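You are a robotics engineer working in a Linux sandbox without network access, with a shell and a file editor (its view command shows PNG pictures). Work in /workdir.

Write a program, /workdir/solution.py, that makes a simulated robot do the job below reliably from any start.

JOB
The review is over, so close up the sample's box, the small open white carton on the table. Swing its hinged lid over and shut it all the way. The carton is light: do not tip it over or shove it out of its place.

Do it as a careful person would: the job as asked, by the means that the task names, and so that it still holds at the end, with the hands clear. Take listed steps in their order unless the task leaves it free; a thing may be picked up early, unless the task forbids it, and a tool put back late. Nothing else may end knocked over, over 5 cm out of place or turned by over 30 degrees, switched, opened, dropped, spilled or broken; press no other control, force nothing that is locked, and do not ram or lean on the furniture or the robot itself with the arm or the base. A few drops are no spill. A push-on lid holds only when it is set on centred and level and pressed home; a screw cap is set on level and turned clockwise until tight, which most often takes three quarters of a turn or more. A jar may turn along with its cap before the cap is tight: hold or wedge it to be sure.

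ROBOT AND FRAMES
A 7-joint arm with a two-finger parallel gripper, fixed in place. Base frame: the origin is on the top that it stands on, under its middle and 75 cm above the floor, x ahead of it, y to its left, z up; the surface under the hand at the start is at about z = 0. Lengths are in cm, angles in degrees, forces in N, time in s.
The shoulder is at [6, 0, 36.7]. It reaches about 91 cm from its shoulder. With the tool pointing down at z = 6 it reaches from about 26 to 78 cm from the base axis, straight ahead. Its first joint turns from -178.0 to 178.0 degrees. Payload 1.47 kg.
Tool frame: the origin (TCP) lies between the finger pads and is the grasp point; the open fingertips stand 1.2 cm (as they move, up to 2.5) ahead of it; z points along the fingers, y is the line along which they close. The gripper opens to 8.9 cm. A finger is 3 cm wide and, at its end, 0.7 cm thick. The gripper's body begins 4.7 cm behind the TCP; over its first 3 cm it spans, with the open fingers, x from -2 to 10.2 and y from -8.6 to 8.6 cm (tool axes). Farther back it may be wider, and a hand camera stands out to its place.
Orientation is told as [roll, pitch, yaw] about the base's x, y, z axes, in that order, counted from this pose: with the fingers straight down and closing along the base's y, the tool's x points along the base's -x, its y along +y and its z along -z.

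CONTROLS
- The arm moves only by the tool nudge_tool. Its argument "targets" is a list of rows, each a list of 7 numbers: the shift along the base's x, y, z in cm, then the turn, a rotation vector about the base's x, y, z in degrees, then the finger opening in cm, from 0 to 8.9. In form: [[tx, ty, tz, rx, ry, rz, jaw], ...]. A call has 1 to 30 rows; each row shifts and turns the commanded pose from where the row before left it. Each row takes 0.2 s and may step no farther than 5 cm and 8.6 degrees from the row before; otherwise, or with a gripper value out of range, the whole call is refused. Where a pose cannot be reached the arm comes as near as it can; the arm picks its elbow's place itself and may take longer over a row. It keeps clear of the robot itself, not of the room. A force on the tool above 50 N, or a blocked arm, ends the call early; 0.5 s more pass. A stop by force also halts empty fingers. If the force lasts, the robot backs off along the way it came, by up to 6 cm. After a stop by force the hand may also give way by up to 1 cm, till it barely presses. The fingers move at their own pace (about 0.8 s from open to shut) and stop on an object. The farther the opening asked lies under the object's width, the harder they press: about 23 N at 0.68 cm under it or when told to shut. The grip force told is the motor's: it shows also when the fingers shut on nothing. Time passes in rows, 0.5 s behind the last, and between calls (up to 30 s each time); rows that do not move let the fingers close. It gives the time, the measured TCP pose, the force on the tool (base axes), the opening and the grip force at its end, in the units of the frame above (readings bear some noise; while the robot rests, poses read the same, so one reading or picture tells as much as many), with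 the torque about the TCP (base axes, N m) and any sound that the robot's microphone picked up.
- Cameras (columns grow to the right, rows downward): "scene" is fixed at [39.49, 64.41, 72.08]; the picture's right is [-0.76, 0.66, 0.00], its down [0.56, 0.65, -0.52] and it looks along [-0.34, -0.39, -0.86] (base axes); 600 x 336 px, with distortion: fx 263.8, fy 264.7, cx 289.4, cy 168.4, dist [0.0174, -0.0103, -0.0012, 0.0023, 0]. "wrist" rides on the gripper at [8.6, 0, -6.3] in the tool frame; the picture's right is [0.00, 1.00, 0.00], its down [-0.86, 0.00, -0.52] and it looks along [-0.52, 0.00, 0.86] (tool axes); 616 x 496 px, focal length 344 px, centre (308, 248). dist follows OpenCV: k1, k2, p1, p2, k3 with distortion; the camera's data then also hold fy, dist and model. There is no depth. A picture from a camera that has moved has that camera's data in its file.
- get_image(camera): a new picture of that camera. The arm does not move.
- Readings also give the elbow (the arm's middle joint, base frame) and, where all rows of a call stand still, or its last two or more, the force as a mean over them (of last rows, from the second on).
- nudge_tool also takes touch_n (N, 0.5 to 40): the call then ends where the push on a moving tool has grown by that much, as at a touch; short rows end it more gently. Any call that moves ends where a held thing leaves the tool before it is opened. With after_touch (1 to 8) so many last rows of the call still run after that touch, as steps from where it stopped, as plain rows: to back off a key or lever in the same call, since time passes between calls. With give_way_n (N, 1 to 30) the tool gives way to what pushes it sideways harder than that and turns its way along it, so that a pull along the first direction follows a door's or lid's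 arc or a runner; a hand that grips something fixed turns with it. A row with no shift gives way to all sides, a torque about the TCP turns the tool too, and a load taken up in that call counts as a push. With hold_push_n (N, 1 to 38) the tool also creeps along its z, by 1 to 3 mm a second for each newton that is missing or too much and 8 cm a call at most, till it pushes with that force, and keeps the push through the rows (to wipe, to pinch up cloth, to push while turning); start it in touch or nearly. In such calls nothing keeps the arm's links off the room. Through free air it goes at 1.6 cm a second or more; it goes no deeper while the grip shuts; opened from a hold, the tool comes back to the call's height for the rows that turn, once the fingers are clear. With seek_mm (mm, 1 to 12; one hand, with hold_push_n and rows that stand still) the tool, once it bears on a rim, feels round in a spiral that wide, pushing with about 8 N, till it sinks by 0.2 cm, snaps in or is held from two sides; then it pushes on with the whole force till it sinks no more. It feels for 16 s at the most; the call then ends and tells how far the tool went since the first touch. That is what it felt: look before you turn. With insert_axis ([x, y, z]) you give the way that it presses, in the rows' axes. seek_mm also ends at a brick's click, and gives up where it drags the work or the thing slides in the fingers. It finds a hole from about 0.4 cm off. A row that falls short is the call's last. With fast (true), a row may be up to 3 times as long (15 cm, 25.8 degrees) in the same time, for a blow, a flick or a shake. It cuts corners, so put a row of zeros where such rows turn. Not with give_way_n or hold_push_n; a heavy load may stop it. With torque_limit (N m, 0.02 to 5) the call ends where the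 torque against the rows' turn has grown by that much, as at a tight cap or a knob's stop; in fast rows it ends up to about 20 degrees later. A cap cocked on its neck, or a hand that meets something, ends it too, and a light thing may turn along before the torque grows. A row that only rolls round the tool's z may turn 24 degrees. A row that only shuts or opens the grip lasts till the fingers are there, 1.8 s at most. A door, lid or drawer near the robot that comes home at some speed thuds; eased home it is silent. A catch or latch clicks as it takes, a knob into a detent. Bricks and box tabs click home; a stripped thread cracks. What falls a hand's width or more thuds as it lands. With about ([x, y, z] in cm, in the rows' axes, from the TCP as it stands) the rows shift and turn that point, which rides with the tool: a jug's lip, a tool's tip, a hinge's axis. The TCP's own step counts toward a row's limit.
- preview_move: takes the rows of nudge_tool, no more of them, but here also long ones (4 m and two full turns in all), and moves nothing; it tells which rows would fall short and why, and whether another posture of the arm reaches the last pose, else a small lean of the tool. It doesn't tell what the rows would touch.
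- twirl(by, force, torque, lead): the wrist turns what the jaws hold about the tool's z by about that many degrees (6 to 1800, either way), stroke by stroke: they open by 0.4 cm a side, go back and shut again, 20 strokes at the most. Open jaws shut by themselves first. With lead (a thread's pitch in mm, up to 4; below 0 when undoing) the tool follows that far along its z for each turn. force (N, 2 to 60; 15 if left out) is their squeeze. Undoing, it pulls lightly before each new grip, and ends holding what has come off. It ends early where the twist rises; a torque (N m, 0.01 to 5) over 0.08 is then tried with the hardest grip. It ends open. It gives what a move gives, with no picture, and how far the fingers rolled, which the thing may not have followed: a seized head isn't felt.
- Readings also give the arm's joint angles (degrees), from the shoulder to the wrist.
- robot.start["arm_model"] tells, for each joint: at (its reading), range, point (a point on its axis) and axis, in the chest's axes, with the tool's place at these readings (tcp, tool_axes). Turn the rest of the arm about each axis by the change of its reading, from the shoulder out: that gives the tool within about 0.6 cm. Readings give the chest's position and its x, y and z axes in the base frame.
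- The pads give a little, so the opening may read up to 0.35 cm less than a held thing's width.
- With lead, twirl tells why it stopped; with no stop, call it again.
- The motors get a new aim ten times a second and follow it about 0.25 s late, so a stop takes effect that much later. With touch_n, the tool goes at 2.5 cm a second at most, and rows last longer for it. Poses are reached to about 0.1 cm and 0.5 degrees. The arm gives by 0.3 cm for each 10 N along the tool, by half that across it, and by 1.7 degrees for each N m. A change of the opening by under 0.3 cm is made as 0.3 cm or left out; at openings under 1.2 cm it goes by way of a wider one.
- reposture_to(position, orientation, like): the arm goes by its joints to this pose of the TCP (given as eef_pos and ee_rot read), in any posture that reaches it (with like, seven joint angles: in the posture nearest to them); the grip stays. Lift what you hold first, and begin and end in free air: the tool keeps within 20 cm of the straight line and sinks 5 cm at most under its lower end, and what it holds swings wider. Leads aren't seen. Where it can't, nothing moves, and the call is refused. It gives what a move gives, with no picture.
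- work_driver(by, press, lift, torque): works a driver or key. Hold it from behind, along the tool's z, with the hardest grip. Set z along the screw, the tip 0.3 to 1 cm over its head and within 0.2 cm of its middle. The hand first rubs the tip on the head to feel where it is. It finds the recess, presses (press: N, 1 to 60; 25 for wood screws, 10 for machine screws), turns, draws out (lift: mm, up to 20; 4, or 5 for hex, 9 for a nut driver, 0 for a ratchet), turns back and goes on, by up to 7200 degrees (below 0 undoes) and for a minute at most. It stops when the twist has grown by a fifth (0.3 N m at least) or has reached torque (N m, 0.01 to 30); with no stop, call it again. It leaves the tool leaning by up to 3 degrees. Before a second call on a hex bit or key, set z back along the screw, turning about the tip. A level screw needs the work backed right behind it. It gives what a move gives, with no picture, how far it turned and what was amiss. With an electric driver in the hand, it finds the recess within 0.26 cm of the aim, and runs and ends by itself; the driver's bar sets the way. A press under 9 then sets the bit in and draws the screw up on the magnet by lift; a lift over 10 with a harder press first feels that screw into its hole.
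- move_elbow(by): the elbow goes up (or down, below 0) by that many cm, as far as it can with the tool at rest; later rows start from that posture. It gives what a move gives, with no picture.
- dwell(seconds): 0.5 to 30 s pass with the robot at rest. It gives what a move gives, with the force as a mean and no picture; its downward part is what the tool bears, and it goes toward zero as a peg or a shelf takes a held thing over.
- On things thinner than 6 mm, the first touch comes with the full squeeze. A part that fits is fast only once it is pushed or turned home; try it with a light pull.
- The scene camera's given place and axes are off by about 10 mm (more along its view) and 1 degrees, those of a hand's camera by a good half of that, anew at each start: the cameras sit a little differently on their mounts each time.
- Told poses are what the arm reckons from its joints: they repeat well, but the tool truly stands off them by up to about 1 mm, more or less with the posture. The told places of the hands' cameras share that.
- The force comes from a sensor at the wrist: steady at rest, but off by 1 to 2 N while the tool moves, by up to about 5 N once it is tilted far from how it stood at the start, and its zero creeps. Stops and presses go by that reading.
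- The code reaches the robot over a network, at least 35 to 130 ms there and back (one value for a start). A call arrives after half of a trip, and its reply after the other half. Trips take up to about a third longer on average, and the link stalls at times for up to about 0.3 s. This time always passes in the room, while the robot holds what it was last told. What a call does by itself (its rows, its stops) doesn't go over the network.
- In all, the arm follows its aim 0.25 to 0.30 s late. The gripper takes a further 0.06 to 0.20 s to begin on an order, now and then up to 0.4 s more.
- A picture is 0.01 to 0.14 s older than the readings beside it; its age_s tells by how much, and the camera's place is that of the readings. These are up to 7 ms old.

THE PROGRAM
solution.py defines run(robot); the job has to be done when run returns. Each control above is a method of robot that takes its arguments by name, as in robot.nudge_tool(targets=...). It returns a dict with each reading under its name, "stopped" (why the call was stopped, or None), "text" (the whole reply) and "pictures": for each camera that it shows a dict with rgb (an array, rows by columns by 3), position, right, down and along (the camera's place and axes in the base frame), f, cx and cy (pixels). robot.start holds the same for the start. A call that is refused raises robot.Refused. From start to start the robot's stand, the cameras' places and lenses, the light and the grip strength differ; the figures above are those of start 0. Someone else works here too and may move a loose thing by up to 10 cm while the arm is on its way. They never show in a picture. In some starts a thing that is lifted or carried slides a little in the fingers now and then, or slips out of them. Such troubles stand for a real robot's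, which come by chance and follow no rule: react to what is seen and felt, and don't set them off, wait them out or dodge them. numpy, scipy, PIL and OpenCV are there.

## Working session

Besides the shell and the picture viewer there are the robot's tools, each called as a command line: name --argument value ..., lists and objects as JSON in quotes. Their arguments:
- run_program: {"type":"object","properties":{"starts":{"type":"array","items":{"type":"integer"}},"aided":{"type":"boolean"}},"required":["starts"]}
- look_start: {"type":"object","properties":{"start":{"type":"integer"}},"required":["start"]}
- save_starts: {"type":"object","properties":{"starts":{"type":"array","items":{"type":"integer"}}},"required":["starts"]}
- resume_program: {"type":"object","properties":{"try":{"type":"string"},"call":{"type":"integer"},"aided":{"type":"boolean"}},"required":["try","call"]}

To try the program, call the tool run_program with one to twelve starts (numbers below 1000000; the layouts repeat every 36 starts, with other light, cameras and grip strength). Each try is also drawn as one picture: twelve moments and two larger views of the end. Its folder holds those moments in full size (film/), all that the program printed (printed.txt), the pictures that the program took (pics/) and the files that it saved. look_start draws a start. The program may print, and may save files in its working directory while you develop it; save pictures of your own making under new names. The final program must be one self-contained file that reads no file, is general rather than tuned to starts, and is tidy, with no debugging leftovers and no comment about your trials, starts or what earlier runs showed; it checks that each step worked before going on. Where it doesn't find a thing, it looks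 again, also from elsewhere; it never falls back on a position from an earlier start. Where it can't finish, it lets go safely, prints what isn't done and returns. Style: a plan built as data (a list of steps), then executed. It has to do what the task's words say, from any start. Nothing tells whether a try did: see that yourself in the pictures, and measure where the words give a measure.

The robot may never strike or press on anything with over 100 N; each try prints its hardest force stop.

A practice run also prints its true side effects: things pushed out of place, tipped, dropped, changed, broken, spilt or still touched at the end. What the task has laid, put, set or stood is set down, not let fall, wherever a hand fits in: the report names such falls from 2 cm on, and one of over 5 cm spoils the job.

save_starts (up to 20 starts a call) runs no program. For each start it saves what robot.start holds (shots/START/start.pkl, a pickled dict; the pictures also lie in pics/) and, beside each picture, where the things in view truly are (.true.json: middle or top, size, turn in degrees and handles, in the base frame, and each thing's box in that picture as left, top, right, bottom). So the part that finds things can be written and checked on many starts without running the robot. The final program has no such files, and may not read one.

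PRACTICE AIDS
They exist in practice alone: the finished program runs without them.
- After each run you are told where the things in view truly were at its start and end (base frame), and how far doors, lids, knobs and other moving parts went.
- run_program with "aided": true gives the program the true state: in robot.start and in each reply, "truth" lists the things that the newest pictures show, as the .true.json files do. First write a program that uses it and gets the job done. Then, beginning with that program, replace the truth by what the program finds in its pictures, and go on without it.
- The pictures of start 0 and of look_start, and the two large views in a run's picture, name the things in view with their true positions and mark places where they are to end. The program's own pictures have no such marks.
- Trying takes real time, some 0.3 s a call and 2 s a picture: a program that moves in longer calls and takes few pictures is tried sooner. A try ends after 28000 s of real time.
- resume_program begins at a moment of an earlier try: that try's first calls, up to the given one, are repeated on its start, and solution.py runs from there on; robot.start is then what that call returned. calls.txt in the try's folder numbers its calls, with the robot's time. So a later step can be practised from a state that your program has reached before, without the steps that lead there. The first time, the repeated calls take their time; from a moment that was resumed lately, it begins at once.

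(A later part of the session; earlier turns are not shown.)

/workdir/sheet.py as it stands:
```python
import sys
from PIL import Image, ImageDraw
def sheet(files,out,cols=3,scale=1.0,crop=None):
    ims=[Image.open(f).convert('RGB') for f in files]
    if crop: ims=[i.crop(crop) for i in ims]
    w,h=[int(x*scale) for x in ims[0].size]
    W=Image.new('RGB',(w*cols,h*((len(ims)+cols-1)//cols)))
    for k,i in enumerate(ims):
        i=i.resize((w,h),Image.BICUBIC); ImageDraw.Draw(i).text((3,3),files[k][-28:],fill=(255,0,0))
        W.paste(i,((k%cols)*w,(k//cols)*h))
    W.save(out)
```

run_program --starts '[131,247,358,1009,2026,3141,4567,7772,12345,54323,80808,271828]'

```text
start 131: the program ran to its end; ended at 67 s after 20 calls; force stops 0; side effects: none; picture: runs/016_start131/film.png
truly, at the start (base frame, cm): small carton lid middle [28.2, 51.0, 5.1], turned to 130.0 degrees (shut 0.0, open 150.0); scale power button middle [24.4, 29.6, 1.8], slid to -0.0 (shut 0.0, open 0.2); harmonica middle [30.0, 55.0, 1.3], turned -28.0 degrees; carton middle [30.0, 54.7, 1.5], turned -26.0 degrees; tare button middle [24.4, 20.4, 1.8], slid to -0.0 (shut 0.0, open 0.2); digital scale middle [30.0, 25.0, 1.1], turned -90.0 degrees
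truly, at the end (base frame, cm): small carton lid middle [30.2, 55.3, 2.9], turned to -0.0 degrees (shut 0.0, open 150.0); carton middle [30.1, 55.1, 1.5], turned -26.0 degrees; pocket clip middle [42.3, 50.2, 0.2], turned -94.0 degrees; clip screw middle [43.9, 51.6, 0.2], turned -61.0 degrees; zip bag middle [43.1, 49.7, 0.4], its own corners [[41.5, 53.1, 0.2], [40.7, 46.9, 0.4], [44.7, 46.5, 0.5], [45.3, 52.7, 0.5]], 100% lying open; clip screw middle [44.0, 50.8, 0.2], turned 13.0 degrees; table cloth middle [47.1, 70.0, 0.0], its own corners [[19.9, 99.4, 0.1], [18.9, 38.6, 0.1], [74.2, 39.3, 0.1], [74.5, 100.7, 0.1]], 100% lying open; scale power button middle [24.4, 29.6, 1.8], slid to -0.0 (shut 0.0, open 0.2); digital scale middle [30.0, 25.0, 1.1], turned -90.0 degrees; steel parts dish middle [45.5, 25.0, 1.5], turned -90.0 degrees; tare button middle [24.4, 20.4, 1.8], slid to -0.0 (shut 0.0, open 0.2)
truly, parts that move: small carton lid turns from 0 (shut) to 150 (open) degrees: 130 at the start, -0 to 130 on the way, -0 at the end; scale power button slides from 0 (shut) to 2 (open) mm: -0 at the start, -0 to -0 on the way, -0 at the end; tare button slides from 0 (shut) to 2 (open) mm: -0 at the start, -0 to -0 on the way, -0 at the end; turntable button slides from 0 (shut) to 2 (open) mm: -0 at the start, -0 to -0 on the way, -0 at the end; calliper slider slides from 0 (shut) to 145 (open) mm: 12 at the start, 12 to 12 on the way, 12 at the end
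The carton is shut.

start 247: the program ran to its end; ended at 63 s after 20 calls; force stops 0; side effects: none; picture: runs/016_start247/film.png
truly, at the start (base frame, cm): small carton lid middle [28.2, 51.0, 5.1], turned to 130.0 degrees (shut 0.0, open 150.0); turntable button middle [51.7, 18.0, 1.8], slid to -0.0 (shut 0.0, open 0.2); steel parts dish middle [45.5, 25.0, 1.5], turned -90.0 degrees; turntable platter middle [61.0, 18.0, 3.3], turned to -0.0 degrees (shut 0.0, open 360.0); display turntable middle [59.5, 18.0, 1.4], turned -90.0 degrees; digital scale middle [30.0, 25.0, 1.1], turned -90.0 degrees; torch button middle [35.5, 2.5, 2.8], slid to -0.0 (shut 0.0, open 0.2); pocket torch middle [35.0, 4.0, 1.5], turned -72.0 degrees; star driver middle [68.2, 2.2, 7.6], turned -90.0 degrees; tare button middle [24.4, 20.4, 1.8], slid to -0.0 (shut 0.0, open 0.2); wristwatch middle [47.0, -1.0, 0.5], turned -86.0 degrees; scale power button middle [24.4, 29.6, 1.8], slid to -0.0 (shut 0.0, open 0.2); star driver middle [68.2, -1.9, 7.6], turned -90.0 degrees; marker pen middle [57.0, -3.0, 0.9], turned -96.0 degrees; calliper slider middle [23.3, 10.6, 0.7], slid to 1.2 (shut 0.0, open 14.5); star driver middle [68.2, -5.9, 7.6], turned -90.0 degrees
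truly, at the end (base frame, cm): small carton lid middle [30.3, 55.3, 2.9], turned to -0.0 degrees (shut 0.0, open 150.0); carton middle [30.2, 55.1, 1.5], turned -26.0 degrees; pocket clip middle [42.3, 50.2, 0.2], turned -94.0 degrees; clip screw middle [43.9, 51.6, 0.2], turned -61.0 degrees; zip bag middle [43.0, 49.7, 0.4], its own corners [[41.5, 53.1, 0.2], [40.7, 46.9, 0.4], [44.7, 46.5, 0.5], [45.3, 52.7, 0.5]], 100% lying open; clip screw middle [44.0, 50.8, 0.2], turned 12.0 degrees; table cloth middle [47.1, 70.0, 0.0], its own corners [[19.9, 99.4, 0.1], [18.9, 38.5, 0.1], [74.2, 39.3, 0.1], [74.5, 100.7, 0.1]], 100% lying open; scale power button middle [24.4, 29.6, 1.8], slid to -0.0 (shut 0.0, open 0.2); ruler middle [59.5, 74.0, 0.2], turned -109.0 degrees; digital scale middle [30.0, 25.0, 1.1], turned -90.0 degrees; steel parts dish middle [45.5, 25.0, 1.5], turned -90.0 degrees; tare button middle [24.4, 20.4, 1.8], slid to -0.0 (shut 0.0, open 0.2)
truly, parts that move: small carton lid turns from 0 (shut) to 150 (open) degrees: 130 at the start, -0 to 130 on the way, -0 at the end; turntable button slides from 0 (shut) to 2 (open) mm: -0 at the start, -0 to -0 on the way, -0 at the end; turntable platter turns from 0 (shut) to 360 (open) degrees: -0 at the start, -0 to -0 on the way, -0 at the end; torch button slides from 0 (shut) to 2 (open) mm: -0 at the start, -0 to -0 on the way, -0 at the end; tare button slides from 0 (shut) to 2 (open) mm: -0 at the start, -0 to -0 on the way, -0 at the end; scale power button slides from 0 (shut) to 2 (open) mm: -0 at the start, -0 to -0 on the way, -0 at the end; calliper slider slides from 0 (shut) to 145 (open) mm: 12 at the start, 12 to 12 on the way, 12 at the end
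The carton is shut.

start 358: the program ran to its end; ended at 63 s after 20 calls; force stops 0; side effects: none; picture: runs/016_start358/film.png
truly, at the start (base frame, cm): small carton lid middle [28.2, 51.0, 5.1], turned to 130.0 degrees (shut 0.0, open 150.0); scale power button middle [24.4, 29.6, 1.8], slid to -0.0 (shut 0.0, open 0.2); tare button middle [24.4, 20.4, 1.8], slid to -0.0 (shut 0.0, open 0.2); digital scale middle [30.0, 25.0, 1.1], turned -90.0 degrees; harmonica middle [30.0, 55.0, 1.3], turned -28.0 degrees; carton middle [30.0, 54.7, 1.5], turned -26.0 degrees; calliper slider middle [23.3, 10.6, 0.7], slid to 1.2 (shut 0.0, open 14.5); pocket clip middle [42.3, 50.2, 0.2], turned -94.0 degrees; zip bag middle [43.1, 49.7, 0.4], its own corners [[41.5, 53.1, 0.2], [40.7, 46.9, 0.4], [44.7, 46.5, 0.5], [45.3, 52.7, 0.5]], 100% lying open; steel parts dish middle [45.5, 25.0, 1.5], turned -90.0 degrees; digital calliper middle [22.4, 4.9, 0.4], turned -90.0 degrees; pocket torch middle [35.0, 4.0, 1.5], turned -72.0 degrees; turntable button middle [51.7, 18.0, 1.8], slid to -0.0 (shut 0.0, open 0.2)
truly, at the end (base frame, cm): small carton lid middle [30.3, 55.3, 2.9], turned to -0.0 degrees (shut 0.0, open 150.0); carton middle [30.2, 55.1, 1.5], turned -26.0 degrees; pocket clip middle [42.2, 50.1, 0.2], turned -94.0 degrees; clip screw middle [43.7, 51.5, 0.2], turned -61.0 degrees; zip bag middle [42.9, 49.6, 0.4], its own corners [[41.3, 53.0, 0.2], [40.6, 46.8, 0.4], [44.6, 46.3, 0.5], [45.1, 52.6, 0.5]], 100% lying open; clip screw middle [43.9, 50.7, 0.2], turned 13.0 degrees; table cloth middle [46.9, 69.9, 0.0], its own corners [[19.8, 99.2, 0.1], [18.8, 38.4, 0.1], [74.1, 39.3, 0.1], [74.3, 100.6, 0.1]],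 100% lying open; scale power button middle [24.4, 29.6, 1.8], slid to -0.0 (shut 0.0, open 0.2); ruler middle [59.4, 73.9, 0.2], turned -109.0 degrees; digital scale middle [30.0, 25.0, 1.1], turned -90.0 degrees; steel parts dish middle [45.5, 25.0, 1.5], turned -90.0 degrees; tare button middle [24.4, 20.4, 1.8], slid to -0.0 (shut 0.0, open 0.2)
truly, parts that move: small carton lid turns from 0 (shut) to 150 (open) degrees: 130 at the start, -0 to 130 on the way, -0 at the end; scale power button slides from 0 (shut) to 2 (open) mm: -0 at the start, -0 to -0 on the way, -0 at the end; tare button slides from 0 (shut) to 2 (open) mm: -0 at the start, -0 to -0 on the way, -0 at the end; calliper slider slides from 0 (shut) to 145 (open) mm: 12 at the start, 12 to 12 on the way, 12 at the end; turntable button slides from 0 (shut) to 2 (open) mm: -0 at the start, -0 to -0 on the way, -0 at the end
The carton is shut.

start 1009: the program ran to its end; ended at 62 s after 20 calls; force stops 0; side effects: none; picture: runs/016_start1009/film.png
truly, at the start (base frame, cm): small carton lid middle [28.2, 56.0, 5.1], turned to 130.0 degrees (shut 0.0, open 150.0); scale power button middle [24.4, 34.6, 1.8], slid to -0.0 (shut 0.0, open 0.2); harmonica middle [30.0, 60.0, 1.3], turned -28.0 degrees; carton middle [30.0, 59.7, 1.5], turned -26.0 degrees; tare button middle [24.4, 25.4, 1.8], slid to -0.0 (shut 0.0, open 0.2); digital scale middle [30.0, 30.0, 1.1], turned -90.0 degrees; pocket clip middle [42.3, 55.2, 0.2], turned -94.0 degrees; zip bag middle [43.1, 54.7, 0.4], its own corners [[41.5, 58.1, 0.2], [40.7, 51.9, 0.4], [44.7, 51.5, 0.5], [45.3, 57.7, 0.5]], 100% lying open; calliper slider middle [23.3, 15.6, 0.7], slid to 1.2 (shut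 0.0, open 14.5); steel parts dish middle [45.5, 30.0, 1.5], turned -90.0 degrees
truly, at the end (base frame, cm): small carton lid middle [30.3, 60.2, 2.9], turned to -0.0 degrees (shut 0.0, open 150.0); carton middle [30.2, 60.0, 1.5], turned -27.0 degrees; pocket clip middle [42.2, 55.1, 0.2], turned -94.0 degrees; zip bag middle [43.0, 54.6, 0.4], its own corners [[41.4, 58.0, 0.2], [40.7, 51.8, 0.4], [44.6, 51.4, 0.5], [45.2, 57.6, 0.5]], 100% lying open; table cloth middle [47.0, 74.8, 0.0], its own corners [[19.8, 104.2, 0.1], [18.9, 43.4, 0.1], [74.2, 44.3, 0.1], [74.3, 105.6, 0.1]], 100% lying open; scale power button middle [24.4, 34.6, 1.8], slid to -0.0 (shut 0.0, open 0.2); ruler middle [59.4, 78.9, 0.2], turned -109.0 degrees; digital scale middle [30.0, 30.0, 1.1], turned -90.0 degrees; steel parts dish middle [45.5, 30.0, 1.5], turned -90.0 degrees; tare button middle [24.4, 25.4, 1.8], slid to -0.0 (shut 0.0, open 0.2)
truly, parts that move: small carton lid turns from 0 (shut) to 150 (open) degrees: 130 at the start, -0 to 130 on the way, -0 at the end; scale power button slides from 0 (shut) to 2 (open) mm: -0 at the start, -0 to -0 on the way, -0 at the end; tare button slides from 0 (shut) to 2 (open) mm: -0 at the start, -0 to -0 on the way, -0 at the end; calliper slider slides from 0 (shut) to 145 (open) mm: 12 at the start, 12 to 12 on the way, 12 at the end; turntable button slides from 0 (shut) to 2 (open) mm: -0 at the start, -0 to -0 on the way, -0 at the end
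The carton is shut.

start 2026: the program ran to its end; ended at 65 s after 20 calls; force stops 0; side effects: none; picture: runs/016_start2026/film.png
truly, at the start (base frame, cm): small carton lid middle [28.2, 51.0, 5.1], turned to 130.0 degrees (shut 0.0, open 150.0); scale power button middle [24.4, 29.6, 1.8], slid to -0.0 (shut 0.0, open 0.2); tare button middle [24.4, 20.4, 1.8], slid to -0.0 (shut 0.0, open 0.2); digital scale middle [30.0, 25.0, 1.1], turned -90.0 degrees; harmonica middle [30.0, 55.0, 1.3], turned -28.0 degrees; carton middle [30.0, 54.7, 1.5], turned -26.0 degrees; calliper slider middle [23.3, 10.6, 0.7], slid to 1.2 (shut 0.0, open 14.5); pocket clip middle [42.3, 50.2, 0.2], turned -94.0 degrees; zip bag middle [43.1, 49.7, 0.4], its own corners [[41.5, 53.1, 0.2], [40.7, 46.9, 0.4], [44.7, 46.5, 0.5], [45.3, 52.7, 0.5]], 100% lying open; digital calliper middle [22.4, 4.9, 0.4], turned -90.0 degrees; steel parts dish middle [45.5, 25.0, 1.5], turned -90.0 degrees
truly, at the end (base frame, cm): small carton lid middle [30.3, 55.2, 2.9], turned to -0.0 degrees (shut 0.0, open 150.0); carton middle [30.2, 55.0, 1.5], turned -26.0 degrees; pocket clip middle [42.2, 50.2, 0.2], turned -94.0 degrees; clip screw middle [43.8, 51.6, 0.2], turned -61.0 degrees; zip bag middle [43.0, 49.7, 0.4], its own corners [[41.4, 53.1, 0.2], [40.7, 46.9, 0.4], [44.6, 46.5, 0.5], [45.3, 52.7, 0.5]], 100% lying open; clip screw middle [44.0, 50.8, 0.2], turned 12.0 degrees; table cloth middle [47.1, 70.0, 0.0], its own corners [[19.9, 99.4, 0.1], [18.9, 38.5, 0.1], [74.2, 39.3, 0.1], [74.5, 100.7, 0.1]], 100% lying open; scale power button middle [24.4, 29.6, 1.8], slid to -0.0 (shut 0.0, open 0.2); ruler middle [59.5, 74.0, 0.2], turned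 -109.0 degrees; digital scale middle [30.0, 25.0, 1.1], turned -90.0 degrees; steel parts dish middle [45.5, 25.0, 1.5], turned -90.0 degrees; tare button middle [24.4, 20.4, 1.8], slid to -0.0 (shut 0.0, open 0.2)
truly, parts that move: small carton lid turns from 0 (shut) to 150 (open) degrees: 130 at the start, -0 to 130 on the way, -0 at the end; scale power button slides from 0 (shut) to 2 (open) mm: -0 at the start, -0 to -0 on the way, -0 at the end; tare button slides from 0 (shut) to 2 (open) mm: -0 at the start, -0 to -0 on the way, -0 at the end; calliper slider slides from 0 (shut) to 145 (open) mm: 12 at the start, 12 to 12 on the way, 12 at the end; turntable button slides from 0 (shut) to 2 (open) mm: -0 at the start, -0 to -0 on the way, -0 at the end
The carton is shut.

start 3141: the program ran to its end; ended at 66 s after 20 calls; force stops 0; side effects: none; picture: runs/016_start3141/film.png
truly, at the start (base frame, cm): small carton lid middle [28.2, 56.0, 5.1], turned to 130.0 degrees (shut 0.0, open 150.0); scale power button middle [24.4, 34.6, 1.8], slid to -0.0 (shut 0.0, open 0.2); tare button middle [24.4, 25.4, 1.8], slid to -0.0 (shut 0.0, open 0.2); digital scale middle [30.0, 30.0, 1.1], turned -90.0 degrees; harmonica middle [30.0, 60.0, 1.3], turned -28.0 degrees; carton middle [30.0, 59.7, 1.5], turned -26.0 degrees; calliper slider middle [23.3, 15.6, 0.7], slid to 1.2 (shut 0.0, open 14.5); digital calliper middle [22.4, 9.9, 0.4], turned -90.0 degrees; pocket clip middle [42.3, 55.2, 0.2], turned -94.0 degrees; zip bag middle [43.1, 54.7, 0.4], its own corners [[41.5, 58.1, 0.2], [40.7, 51.9, 0.4], [44.7, 51.5, 0.5], [45.3, 57.7, 0.5]], 100% lying open
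truly, at the end (base frame, cm): small carton lid middle [30.3, 60.2, 2.9], turned to -0.0 degrees (shut 0.0, open 150.0); carton middle [30.2, 60.0, 1.5], turned -26.0 degrees; pocket clip middle [42.3, 55.2, 0.2], turned -94.0 degrees; zip bag middle [43.0, 54.7, 0.4], its own corners [[41.5, 58.1, 0.2], [40.7, 51.9, 0.4], [44.7, 51.4, 0.5], [45.3, 57.7, 0.5]], 100% lying open; table cloth middle [47.0, 74.9, 0.0], its own corners [[19.9, 104.3, 0.1], [18.9, 43.5, 0.1], [74.2, 44.3, 0.1], [74.5, 105.7, 0.1]], 100% lying open; scale power button middle [24.4, 34.6, 1.8], slid to -0.0 (shut 0.0, open 0.2); ruler middle [59.5, 78.9, 0.2], turned -109.0 degrees; digital scale middle [30.0, 30.0, 1.1], turned -90.0 degrees; steel parts dish middle [45.5, 30.0, 1.5], turned -90.0 degrees; tare button middle [24.4, 25.4, 1.8], slid to -0.0 (shut 0.0, open 0.2)
truly, parts that move: small carton lid turns from 0 (shut) to 150 (open) degrees: 130 at the start, -0 to 130 on the way, -0 at the end; scale power button slides from 0 (shut) to 2 (open) mm: -0 at the start, -0 to -0 on the way, -0 at the end; tare button slides from 0 (shut) to 2 (open) mm: -0 at the start, -0 to -0 on the way, -0 at the end; calliper slider slides from 0 (shut) to 145 (open) mm: 12 at the start, 12 to 12 on the way, 12 at the end
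The carton is shut.

start 4567: the program ran to its end; ended at 66 s after 20 calls; force stops 0; side effects: none; picture: runs/016_start4567/film.png
truly, at the start (base frame, cm): small carton lid middle [28.2, 51.0, 5.1], turned to 130.0 degrees (shut 0.0, open 150.0); steel parts dish middle [45.5, 25.0, 1.5], turned -90.0 degrees; turntable button middle [51.7, 18.0, 1.8], slid to -0.0 (shut 0.0, open 0.2); digital scale middle [30.0, 25.0, 1.1], turned -90.0 degrees; turntable platter middle [61.0, 18.0, 3.3], turned to -0.0 degrees (shut 0.0, open 360.0); scale power button middle [24.4, 29.6, 1.8], slid to -0.0 (shut 0.0, open 0.2); display turntable middle [59.5, 18.0, 1.4], turned -90.0 degrees; zip bag middle [43.0, 49.7, 0.4], its own corners [[41.5, 53.1, 0.2], [40.7, 46.9, 0.4], [44.7, 46.5, 0.5], [45.3, 52.7, 0.5]], 100% lying open; tare button middle [24.4, 20.4, 1.8], slid to -0.0 (shut 0.0, open 0.2); pocket clip middle [42.3, 50.2, 0.2], turned -94.0 degrees; pocket torch middle [35.0, 4.0, 1.5], turned -72.0 degrees; harmonica middle [30.0, 55.0, 1.3], turned -28.0 degrees; carton middle [30.0, 54.7, 1.5], turned -26.0 degrees; calliper slider middle [23.3, 10.6, 0.7], slid to 1.2 (shut 0.0, open 14.5); star driver middle [68.2, 2.2, 7.6], turned -90.0 degrees; wristwatch middle [47.0, -1.0, 0.5], turned -86.0 degrees
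truly, at the end (base frame, cm): small carton lid middle [30.3, 55.3, 2.9], turned to -0.0 degrees (shut 0.0, open 150.0); carton middle [30.2, 55.1, 1.5], turned -26.0 degrees; pocket clip middle [42.2, 50.1, 0.2], turned -94.0 degrees; clip screw middle [43.7, 51.5, 0.2], turned -61.0 degrees; zip bag middle [42.9, 49.6, 0.4], its own corners [[41.3, 53.0, 0.2], [40.6, 46.8, 0.4], [44.6, 46.3, 0.5], [45.2, 52.6, 0.5]], 100% lying open; clip screw middle [43.9, 50.7, 0.2], turned 13.0 degrees; table cloth middle [46.9, 69.8, 0.0], its own corners [[19.7, 99.1, 0.1], [18.8, 38.4, 0.1], [74.2, 39.3, 0.1], [74.2, 100.6, 0.1]], 100% lying open; scale power button middle [24.4, 29.6, 1.8], slid to -0.0 (shut 0.0, open 0.2); ruler middle [59.4, 73.8, 0.2], turned -109.0 degrees; digital scale middle [30.0, 25.0, 1.1], turned -90.0 degrees; steel parts dish middle [45.5, 25.0, 1.5], turned -90.0 degrees; tare button middle [24.4, 20.4, 1.8], slid to -0.0 (shut 0.0, open 0.2)
truly, parts that move: small carton lid turns from 0 (shut) to 150 (open) degrees: 130 at the start, -0 to 130 on the way, -0 at the end; turntable button slides from 0 (shut) to 2 (open) mm: -0 at the start, -0 to -0 on the way, -0 at the end; turntable platter turns from 0 (shut) to 360 (open) degrees: -0 at the start, -0 to -0 on the way, -0 at the end; scale power button slides from 0 (shut) to 2 (open) mm: -0 at the start, -0 to -0 on the way, -0 at the end; tare button slides from 0 (shut) to 2 (open) mm: -0 at the start, -0 to -0 on the way, -0 at the end; calliper slider slides from 0 (shut) to 145 (open) mm: 12 at the start, 12 to 12 on the way, 12 at the end
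The carton is shut.

start 7772: the program ran to its end; ended at 69 s after 20 calls; force stops 0; side effects: none; picture: runs/016_start7772/film.png
truly, at the start (base frame, cm): small carton lid middle [28.2, 51.0, 5.1], turned to 130.0 degrees (shut 0.0, open 150.0); steel parts dish middle [45.5, 25.0, 1.5], turned -90.0 degrees; digital scale middle [30.0, 25.0, 1.1], turned -90.0 degrees; zip bag middle [43.1, 49.7, 0.4], its own corners [[41.5, 53.1, 0.2], [40.7, 46.9, 0.4], [44.7, 46.5, 0.5], [45.3, 52.7, 0.5]], 100% lying open; pocket clip middle [42.3, 50.2, 0.2], turned -94.0 degrees; turntable button middle [51.7, 18.0, 1.8], slid to -0.0 (shut 0.0, open 0.2); carton middle [30.0, 54.7, 1.5], turned -26.0 degrees; harmonica middle [30.0, 55.0, 1.3], turned -28.0 degrees; turntable platter middle [61.0, 18.0, 3.3], turned to -0.0 degrees (shut 0.0, open 360.0); display turntable middle [59.5, 18.0, 1.4], turned -90.0 degrees; calliper slider middle [23.3, 10.6, 0.7], slid to 1.2 (shut 0.0, open 14.5); pocket torch middle [35.0, 4.0, 1.5], turned -72.0 degrees; digital calliper middle [22.4, 4.9, 0.4], turned -90.0 degrees; wristwatch middle [47.0, -1.0, 0.5], turned -86.0 degrees; table cloth middle [47.1, 70.0, 0.0], its own corners [[19.9, 99.4, 0.1], [18.9, 38.6, 0.1], [74.2, 39.3, 0.1], [74.5, 100.7, 0.1]], 100% lying open; star driver middle [68.2, 2.2, 7.6], turned -90.0 degrees
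truly, at the end (base frame, cm): small carton lid middle [30.3, 55.5, 2.9], turned to -0.0 degrees (shut 0.0, open 150.0); carton middle [30.2, 55.2, 1.5], turned -25.0 degrees; pocket clip middle [42.2, 50.2, 0.2], turned -94.0 degrees; zip bag middle [43.0, 49.7, 0.4], its own corners [[41.4, 53.1, 0.2], [40.7, 46.9, 0.4], [44.6, 46.4, 0.5], [45.2, 52.6, 0.5]], 100% lying open; clip screw middle [44.0, 50.8, 0.2], turned 13.0 degrees; table cloth middle [47.0, 69.9, 0.0], its own corners [[19.9, 99.3, 0.1], [18.9, 38.4, 0.1], [74.2, 39.3, 0.1], [74.4, 100.7, 0.1]], 100% lying open; scale power button middle [24.4, 29.6, 1.8], slid to -0.0 (shut 0.0, open 0.2); ruler middle [59.5, 73.9, 0.2], turned -109.0 degrees; digital scale middle [30.0, 25.0, 1.1], turned -90.0 degrees; steel parts dish middle [45.5, 25.0, 1.5], turned -90.0 degrees; tare button middle [24.4, 20.4, 1.8], slid to -0.0 (shut 0.0, open 0.2)
truly, parts that move: small carton lid turns from 0 (shut) to 150 (open) degrees: 130 at the start, -0 to 130 on the way, -0 at the end; turntable button slides from 0 (shut) to 2 (open) mm: -0 at the start, -0 to -0 on the way, -0 at the end; turntable platter turns from 0 (shut) to 360 (open) degrees: -0 at the start, -0 to -0 on the way, -0 at the end; calliper slider slides from 0 (shut) to 145 (open) mm: 12 at the start, 12 to 12 on the way, 12 at the end; scale power button slides from 0 (shut) to 2 (open) mm: -0 at the start, -0 to -0 on the way, -0 at the end; tare button slides from 0 (shut) to 2 (open) mm: -0 at the start, -0 to -0 on the way, -0 at the end
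The carton is shut.

start 12345: the program ran to its end; ended at 72 s after 20 calls; force stops 0; side effects: none; picture: runs/016_start12345/film.png
truly, at the start (base frame, cm): small carton lid middle [28.2, 51.0, 5.1], turned to 130.0 degrees (shut 0.0, open 150.0); scale power button middle [24.4, 29.6, 1.8], slid to -0.0 (shut 0.0, open 0.2); harmonica middle [30.0, 55.0, 1.3], turned -28.0 degrees; carton middle [30.0, 54.7, 1.5], turned -26.0 degrees; tare button middle [24.4, 20.4, 1.8], slid to -0.0 (shut 0.0, open 0.2); digital scale middle [30.0, 25.0, 1.1], turned -90.0 degrees
truly, at the end (base frame, cm): small carton lid middle [30.5, 55.5, 2.9], turned to -0.0 degrees (shut 0.0, open 150.0); carton middle [30.4, 55.3, 1.5], turned -27.0 degrees; pocket clip middle [42.1, 50.0, 0.2], turned -94.0 degrees; clip screw middle [43.7, 51.4, 0.2], turned -61.0 degrees; zip bag middle [42.9, 49.5, 0.4], its own corners [[41.3, 52.9, 0.2], [40.6, 46.7, 0.4], [44.6, 46.3, 0.5], [45.1, 52.5, 0.5]], 100% lying open; clip screw middle [43.9, 50.6, 0.2], turned 13.0 degrees; table cloth middle [46.9, 69.7, 0.0], its own corners [[19.6, 99.0, 0.1], [18.8, 38.2, 0.1], [74.1, 39.3, 0.1], [74.1, 100.6, 0.1]], 100% lying open; scale power button middle [24.4, 29.6, 1.8], slid to -0.0 (shut 0.0, open 0.2); digital scale middle [30.0, 25.0, 1.1], turned -90.0 degrees; steel parts dish middle [45.5, 25.0, 1.5], turned -90.0 degrees; tare button middle [24.4, 20.4, 1.8], slid to -0.0 (shut 0.0, open 0.2)
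truly, parts that move: small carton lid turns from 0 (shut) to 150 (open) degrees: 130 at the start, -0 to 130 on the way, -0 at the end; scale power button slides from 0 (shut) to 2 (open) mm: -0 at the start, -0 to -0 on the way, -0 at the end; tare button slides from 0 (shut) to 2 (open) mm: -0 at the start, -0 to -0 on the way, -0 at the end; turntable button slides from 0 (shut) to 2 (open) mm: -0 at the start, -0 to -0 on the way, -0 at the end; calliper slider slides from 0 (shut) to 145 (open) mm: 12 at the start, 12 to 12 on the way, 12 at the end
The carton is shut.

start 54323: the program ran to its end; ended at 64 s after 20 calls; force stops 0; side effects: none; picture: runs/016_start54323/film.png
truly, at the start (base frame, cm): small carton lid middle [28.2, 51.0, 5.1], turned to 130.0 degrees (shut 0.0, open 150.0); scale power button middle [24.4, 29.6, 1.8], slid to -0.0 (shut 0.0, open 0.2); tare button middle [24.4, 20.4, 1.8], slid to -0.0 (shut 0.0, open 0.2); harmonica middle [30.0, 55.0, 1.3], turned -28.0 degrees; carton middle [30.0, 54.7, 1.5], turned -26.0 degrees; digital scale middle [30.0, 25.0, 1.1], turned -90.0 degrees; calliper slider middle [23.3, 10.6, 0.7], slid to 1.2 (shut 0.0, open 14.5)
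truly, at the end (base frame, cm): small carton lid middle [30.2, 55.0, 2.9], turned to -0.0 degrees (shut 0.0, open 150.0); carton middle [30.1, 54.8, 1.5], turned -26.0 degrees; pocket clip middle [42.2, 50.2, 0.2], turned -94.0 degrees; clip screw middle [43.8, 51.6, 0.2], turned -61.0 degrees; zip bag middle [43.0, 49.7, 0.4], its own corners [[41.4, 53.1, 0.2], [40.7, 46.9, 0.4], [44.7, 46.4, 0.5], [45.3, 52.7, 0.5]], 100% lying open; clip screw middle [44.0, 50.8, 0.2], turned 13.0 degrees; table cloth middle [47.0, 69.9, 0.0], its own corners [[19.9, 99.3, 0.1], [18.9, 38.5, 0.1], [74.2, 39.3, 0.1], [74.5, 100.7, 0.1]], 100% lying open; scale power button middle [24.4, 29.6, 1.8], slid to -0.0 (shut 0.0, open 0.2); ruler middle [59.5, 73.9, 0.2], turned -109.0 degrees; digital scale middle [30.0, 25.0, 1.1], turned -90.0 degrees; steel parts dish middle [45.5, 25.0, 1.5], turned -90.0 degrees; tare button middle [24.4, 20.4, 1.8], slid to -0.0 (shut 0.0, open 0.2)
truly, parts that move: small carton lid turns from 0 (shut) to 150 (open) degrees: 130 at the start, -0 to 130 on the way, -0 at the end; scale power button slides from 0 (shut) to 2 (open) mm: -0 at the start, -0 to -0 on the way, -0 at the end; tare button slides from 0 (shut) to 2 (open) mm: -0 at the start, -0 to -0 on the way, -0 at the end; calliper slider slides from 0 (shut) to 145 (open) mm: 12 at the start, 12 to 12 on the way, 12 at the end; turntable button slides from 0 (shut) to 2 (open) mm: -0 at the start, -0 to -0 on the way, -0 at the end
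The carton is shut.

start 80808: the program ran to its end; ended at 65 s after 20 calls; force stops 0; side effects: none; picture: runs/016_start80808/film.png
truly, at the start (base frame, cm): small carton lid middle [28.2, 51.0, 5.1], turned to 130.0 degrees (shut 0.0, open 150.0); digital scale middle [30.0, 25.0, 1.1], turned -90.0 degrees; scale power button middle [24.4, 29.6, 1.8], slid to -0.0 (shut 0.0, open 0.2); tare button middle [24.4, 20.4, 1.8], slid to -0.0 (shut 0.0, open 0.2); steel parts dish middle [45.5, 25.0, 1.5], turned -90.0 degrees; calliper slider middle [23.3, 10.6, 0.7], slid to 1.2 (shut 0.0, open 14.5); turntable button middle [51.7, 18.0, 1.8], slid to -0.0 (shut 0.0, open 0.2); pocket torch middle [35.0, 4.0, 1.5], turned -72.0 degrees; digital calliper middle [22.4, 4.9, 0.4], turned -90.0 degrees; torch button middle [35.5, 2.5, 2.8], slid to -0.0 (shut 0.0, open 0.2); zip bag middle [43.1, 49.7, 0.4], its own corners [[41.5, 53.1, 0.2], [40.7, 46.9, 0.4], [44.7, 46.5, 0.5], [45.3, 52.7, 0.5]], 100% lying open; pocket clip middle [42.3, 50.2, 0.2], turned -94.0 degrees; carton middle [30.0, 54.7, 1.5], turned -26.0 degrees; harmonica middle [30.0, 55.0, 1.3], turned -28.0 degrees; turntable platter middle [61.0, 18.0, 3.3], turned to -0.0 degrees (shut 0.0, open 360.0); display turntable middle [59.5, 18.0, 1.4], turned -90.0 degrees
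truly, at the end (base frame, cm): small carton lid middle [30.3, 55.2, 2.9], turned to -0.0 degrees (shut 0.0, open 150.0); carton middle [30.2, 55.0, 1.5], turned -26.0 degrees; pocket clip middle [42.2, 50.2, 0.2], turned -94.0 degrees; zip bag middle [43.0, 49.7, 0.4], its own corners [[41.4, 53.1, 0.2], [40.7, 46.9, 0.4], [44.6, 46.5, 0.5], [45.2, 52.7, 0.5]], 100% lying open; clip screw middle [44.0, 50.8, 0.2], turned 12.0 degrees; table cloth middle [47.0, 70.0, 0.0], its own corners [[19.9, 99.4, 0.1], [18.8, 38.6, 0.1], [74.1, 39.3, 0.1], [74.5, 100.7, 0.1]], 100% lying open; scale power button middle [24.4, 29.6, 1.8], slid to -0.0 (shut 0.0, open 0.2); ruler middle [59.5, 74.0, 0.2], turned -109.0 degrees; digital scale middle [30.0, 25.0, 1.1], turned -90.0 degrees; steel parts dish middle [45.5, 25.0, 1.5], turned -90.0 degrees; tare button middle [24.4, 20.4, 1.8], slid to -0.0 (shut 0.0, open 0.2)
truly, parts that move: small carton lid turns from 0 (shut) to 150 (open) degrees: 130 at the start, -0 to 130 on the way, -0 at the end; scale power button slides from 0 (shut) to 2 (open) mm: -0 at the start, -0 to -0 on the way, -0 at the end; tare button slides from 0 (shut) to 2 (open) mm: -0 at the start, -0 to -0 on the way, -0 at the end; calliper slider slides from 0 (shut) to 145 (open) mm: 12 at the start, 12 to 12 on the way, 12 at the end; turntable button slides from 0 (shut) to 2 (open) mm: -0 at the start, -0 to -0 on the way, -0 at the end; torch button slides from 0 (shut) to 2 (open) mm: -0 at the start, -0 to -0 on the way, -0 at the end; turntable platter turns from 0 (shut) to 360 (open) degrees: -0 at the start, -0 to -0 on the way, -0 at the end
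The carton is shut.

start 271828: the program ran to its end; ended at 70 s after 20 calls; force stops 0; side effects: none; picture: runs/016_start271828/film.png
truly, at the start (base frame, cm): small carton lid middle [28.2, 51.0, 5.1], turned to 130.0 degrees (shut 0.0, open 150.0); digital scale middle [30.0, 25.0, 1.1], turned -90.0 degrees; scale power button middle [24.4, 29.6, 1.8], slid to -0.0 (shut 0.0, open 0.2); tare button middle [24.4, 20.4, 1.8], slid to -0.0 (shut 0.0, open 0.2); steel parts dish middle [45.5, 25.0, 1.5], turned -90.0 degrees; calliper slider middle [23.3, 10.6, 0.7], slid to 1.2 (shut 0.0, open 14.5); turntable button middle [51.7, 18.0, 1.8], slid to -0.0 (shut 0.0, open 0.2); pocket torch middle [35.0, 4.0, 1.5], turned -72.0 degrees; torch button middle [35.5, 2.5, 2.8], slid to -0.0 (shut 0.0, open 0.2); digital calliper middle [22.4, 4.9, 0.4], turned -90.0 degrees; zip bag middle [43.1, 49.7, 0.4], its own corners [[41.5, 53.1, 0.2], [40.7, 46.9, 0.4], [44.7, 46.5, 0.5], [45.3, 52.7, 0.5]], 100% lying open; pocket clip middle [42.3, 50.2, 0.2], turned -94.0 degrees; carton middle [30.0, 54.7, 1.5], turned -26.0 degrees; harmonica middle [30.0, 55.0, 1.3], turned -28.0 degrees; turntable platter middle [61.0, 18.0, 3.3], turned to -0.0 degrees (shut 0.0, open 360.0); display turntable middle [59.5, 18.0, 1.4], turned -90.0 degrees
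truly, at the end (base frame, cm): small carton lid middle [30.3, 55.1, 2.9], turned to -0.0 degrees (shut 0.0, open 150.0); carton middle [30.2, 54.9, 1.5], turned -27.0 degrees; pocket clip middle [42.3, 50.2, 0.2], turned -94.0 degrees; zip bag middle [43.0, 49.7, 0.4], its own corners [[41.5, 53.1, 0.2], [40.7, 46.9, 0.4], [44.7, 46.5, 0.5], [45.3, 52.7, 0.5]], 100% lying open; table cloth middle [47.1, 70.0, 0.0], its own corners [[19.9, 99.4, 0.1], [18.9, 38.5, 0.1], [74.2, 39.3, 0.1], [74.5, 100.7, 0.1]], 100% lying open; scale power button middle [24.4, 29.6, 1.8], slid to -0.0 (shut 0.0, open 0.2); ruler middle [59.5, 74.0, 0.2], turned -109.0 degrees; digital scale middle [30.0, 25.0, 1.1], turned -90.0 degrees; steel parts dish middle [45.5, 25.0, 1.5], turned -90.0 degrees; tare button middle [24.4, 20.4, 1.8], slid to -0.0 (shut 0.0, open 0.2)
truly, parts that move: small carton lid turns from 0 (shut) to 150 (open) degrees: 130 at the start, -0 to 130 on the way, -0 at the end; scale power button slides from 0 (shut) to 2 (open) mm: -0 at the start, -0 to -0 on the way, -0 at the end; tare button slides from 0 (shut) to 2 (open) mm: -0 at the start, -0 to -0 on the way, -0 at the end; calliper slider slides from 0 (shut) to 145 (open) mm: 12 at the start, 12 to 12 on the way, 12 at the end; turntable button slides from 0 (shut) to 2 (open) mm: -0 at the start, -0 to -0 on the way, -0 at the end; torch button slides from 0 (shut) to 2 (open) mm: -0 at the start, -0 to -0 on the way, -0 at the end; turntable platter turns from 0 (shut) to 360 (open) degrees: -0 at the start, -0 to -0 on the way, -0 at the end
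The carton is shut.
```

run_program --starts '[396,723,1086]'

```text
start 396: the program ran to its end; ended at 71 s after 20 calls; force stops 0; side effects: none; picture: runs/017_start396/film.png
truly, at the start (base frame, cm): small carton lid middle [23.2, 51.0, 5.1], turned to 130.0 degrees (shut 0.0, open 150.0); harmonica middle [25.0, 55.0, 1.3], turned -28.0 degrees; carton middle [25.0, 54.7, 1.5], turned -26.0 degrees; scale power button middle [19.4, 29.6, 1.8], slid to -0.0 (shut 0.0, open 0.2); pocket clip middle [37.3, 50.2, 0.2], turned -94.0 degrees; zip bag middle [38.1, 49.7, 0.4], its own corners [[36.5, 53.1, 0.2], [35.7, 46.9, 0.4], [39.7, 46.5, 0.5], [40.3, 52.7, 0.5]], 100% lying open; digital scale middle [25.0, 25.0, 1.1], turned -90.0 degrees; tare button middle [19.4, 20.4, 1.8], slid to -0.0 (shut 0.0, open 0.2); table cloth middle [42.1, 70.0, 0.0], its own corners [[14.9, 99.4, 0.1], [13.9, 38.6, 0.1], [69.2, 39.3, 0.1], [69.5, 100.7, 0.1]], 100% lying open
truly, at the end (base frame, cm): small carton lid middle [25.2, 55.2, 2.9], turned to -0.0 degrees (shut 0.0, open 150.0); carton middle [25.2, 55.0, 1.5], turned -26.0 degrees; pocket clip middle [37.3, 50.2, 0.2], turned -94.0 degrees; clip screw middle [38.8, 51.6, 0.2], turned -61.0 degrees; zip bag middle [38.0, 49.7, 0.4], its own corners [[36.4, 53.1, 0.2], [35.7, 46.9, 0.4], [39.7, 46.5, 0.5], [40.3, 52.7, 0.5]], 100% lying open; clip screw middle [39.0, 50.8, 0.2], turned 13.0 degrees; table cloth middle [42.1, 70.0, 0.0], its own corners [[14.9, 99.4, 0.1], [13.9, 38.6, 0.1], [69.2, 39.3, 0.1], [69.5, 100.7, 0.1]], 100% lying open; scale power button middle [19.4, 29.6, 1.8], slid to -0.0 (shut 0.0, open 0.2); digital scale middle [25.0, 25.0, 1.1], turned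 -90.0 degrees; steel parts dish middle [40.5, 25.0, 1.5], turned -90.0 degrees; tare button middle [19.4, 20.4, 1.8], slid to -0.0 (shut 0.0, open 0.2)
truly, parts that move: small carton lid turns from 0 (shut) to 150 (open) degrees: 130 at the start, -0 to 130 on the way, -0 at the end; scale power button slides from 0 (shut) to 2 (open) mm: -0 at the start, -0 to -0 on the way, -0 at the end; tare button slides from 0 (shut) to 2 (open) mm: -0 at the start, -0 to -0 on the way, -0 at the end; turntable button slides from 0 (shut) to 2 (open) mm: -0 at the start, -0 to -0 on the way, -0 at the end; calliper slider slides from 0 (shut) to 145 (open) mm: 12 at the start, 12 to 12 on the way, 12 at the end
The carton is shut.

start 723: the program ran to its end; ended at 74 s after 20 calls; force stops 0; side effects: none; picture: runs/017_start723/film.png
truly, at the start (base frame, cm): small carton lid middle [23.2, 51.0, 5.1], turned to 130.0 degrees (shut 0.0, open 150.0); scale power button middle [19.4, 29.6, 1.8], slid to -0.0 (shut 0.0, open 0.2); harmonica middle [25.0, 55.0, 1.3], turned -28.0 degrees; carton middle [25.0, 54.7, 1.5], turned -26.0 degrees; tare button middle [19.4, 20.4, 1.8], slid to -0.0 (shut 0.0, open 0.2); digital scale middle [25.0, 25.0, 1.1], turned -90.0 degrees
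truly, at the end (base frame, cm): small carton lid middle [25.4, 55.2, 2.9], turned to -0.0 degrees (shut 0.0, open 150.0); carton middle [25.3, 55.0, 1.5], turned -26.0 degrees; pocket clip middle [37.1, 50.1, 0.2], turned -94.0 degrees; zip bag middle [37.9, 49.5, 0.4], its own corners [[36.3, 52.9, 0.2], [35.6, 46.7, 0.4], [39.6, 46.3, 0.5], [40.1, 52.5, 0.5]], 100% lying open; clip screw middle [38.9, 50.7, 0.2], turned 12.0 degrees; table cloth middle [41.9, 69.8, 0.0], its own corners [[14.8, 99.1, 0.1], [13.8, 38.4, 0.1], [69.1, 39.3, 0.1], [69.3, 100.6, 0.1]], 100% lying open; scale power button middle [19.4, 29.6, 1.8], slid to -0.0 (shut 0.0, open 0.2); ruler middle [54.4, 73.8, 0.2], turned -109.0 degrees; digital scale middle [25.0, 25.0, 1.1], turned -90.0 degrees; steel parts dish middle [40.5, 25.0, 1.5], turned -90.0 degrees; tare button middle [19.4, 20.4, 1.8], slid to -0.0 (shut 0.0, open 0.2)
truly, parts that move: small carton lid turns from 0 (shut) to 150 (open) degrees: 130 at the start, -0 to 130 on the way, -0 at the end; scale power button slides from 0 (shut) to 2 (open) mm: -0 at the start, -0 to -0 on the way, -0 at the end; tare button slides from 0 (shut) to 2 (open) mm: -0 at the start, -0 to -0 on the way, -0 at the end; calliper slider slides from 0 (shut) to 145 (open) mm: 12 at the start, 12 to 12 on the way, 12 at the end
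The carton is shut.

start 1086: the program ran to its end; ended at 74 s after 20 calls; force stops 0; side effects: none; picture: runs/017_start1086/film.png
truly, at the start (base frame, cm): small carton lid middle [23.2, 51.0, 5.1], turned to 130.0 degrees (shut 0.0, open 150.0); scale power button middle [19.4, 29.6, 1.8], slid to -0.0 (shut 0.0, open 0.2)
truly, at the end (base frame, cm): small carton lid middle [25.3, 55.1, 2.9], turned to -0.0 degrees (shut 0.0, open 150.0); carton middle [25.2, 54.9, 1.5], turned -27.0 degrees; pocket clip middle [37.2, 50.2, 0.2], turned -94.0 degrees; clip screw middle [38.8, 51.6, 0.2], turned -61.0 degrees; zip bag middle [38.0, 49.7, 0.4], its own corners [[36.4, 53.1, 0.2], [35.7, 46.9, 0.4], [39.6, 46.5, 0.5], [40.2, 52.7, 0.5]], 100% lying open; table cloth middle [42.0, 70.0, 0.0], its own corners [[14.9, 99.4, 0.1], [13.8, 38.5, 0.1], [69.2, 39.3, 0.1], [69.5, 100.7, 0.1]], 100% lying open; scale power button middle [19.4, 29.6, 1.8], slid to -0.0 (shut 0.0, open 0.2); digital scale middle [25.0, 25.0, 1.1], turned -90.0 degrees; steel parts dish middle [40.5, 25.0, 1.5], turned -90.0 degrees; tare button middle [19.4, 20.4, 1.8], slid to -0.0 (shut 0.0, open 0.2)
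truly, parts that move: small carton lid turns from 0 (shut) to 150 (open) degrees: 130 at the start, -0 to 130 on the way, -0 at the end; scale power button slides from 0 (shut) to 2 (open) mm: -0 at the start, -0 to -0 on the way, -0 at the end; tare button slides from 0 (shut) to 2 (open) mm: -0 at the start, -0 to -0 on the way, -0 at the end; turntable button slides from 0 (shut) to 2 (open) mm: -0 at the start, -0 to -0 on the way, -0 at the end; calliper slider slides from 0 (shut) to 145 (open) mm: 12 at the start, 12 to 12 on the way, 12 at the end
The carton is shut.
```

```bash
cd /workdir && md5sum solution.py runs/016_start131/solution.py runs/017_*/solution.py && python - <<'EOF'
import glob
from sheet import sheet
fs=[sorted(glob.glob(d+'/pics/*_wrist.png'))[-1] for d in sorted(glob.glob('runs/01[67]_*'))]
sheet(fs,'/tmp/final_checks.png',cols=4,scale=0.65)
print(len(fs))
EOF
```

```text
07420318553fefc9b4a494d49b37fc2e  solution.py
07420318553fefc9b4a494d49b37fc2e  runs/016_start131/solution.py
07420318553fefc9b4a494d49b37fc2e  runs/017_start1086/solution.py
07420318553fefc9b4a494d49b37fc2e  runs/017_start396/solution.py
07420318553fefc9b4a494d49b37fc2e  runs/017_start723/solution.py
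15
```

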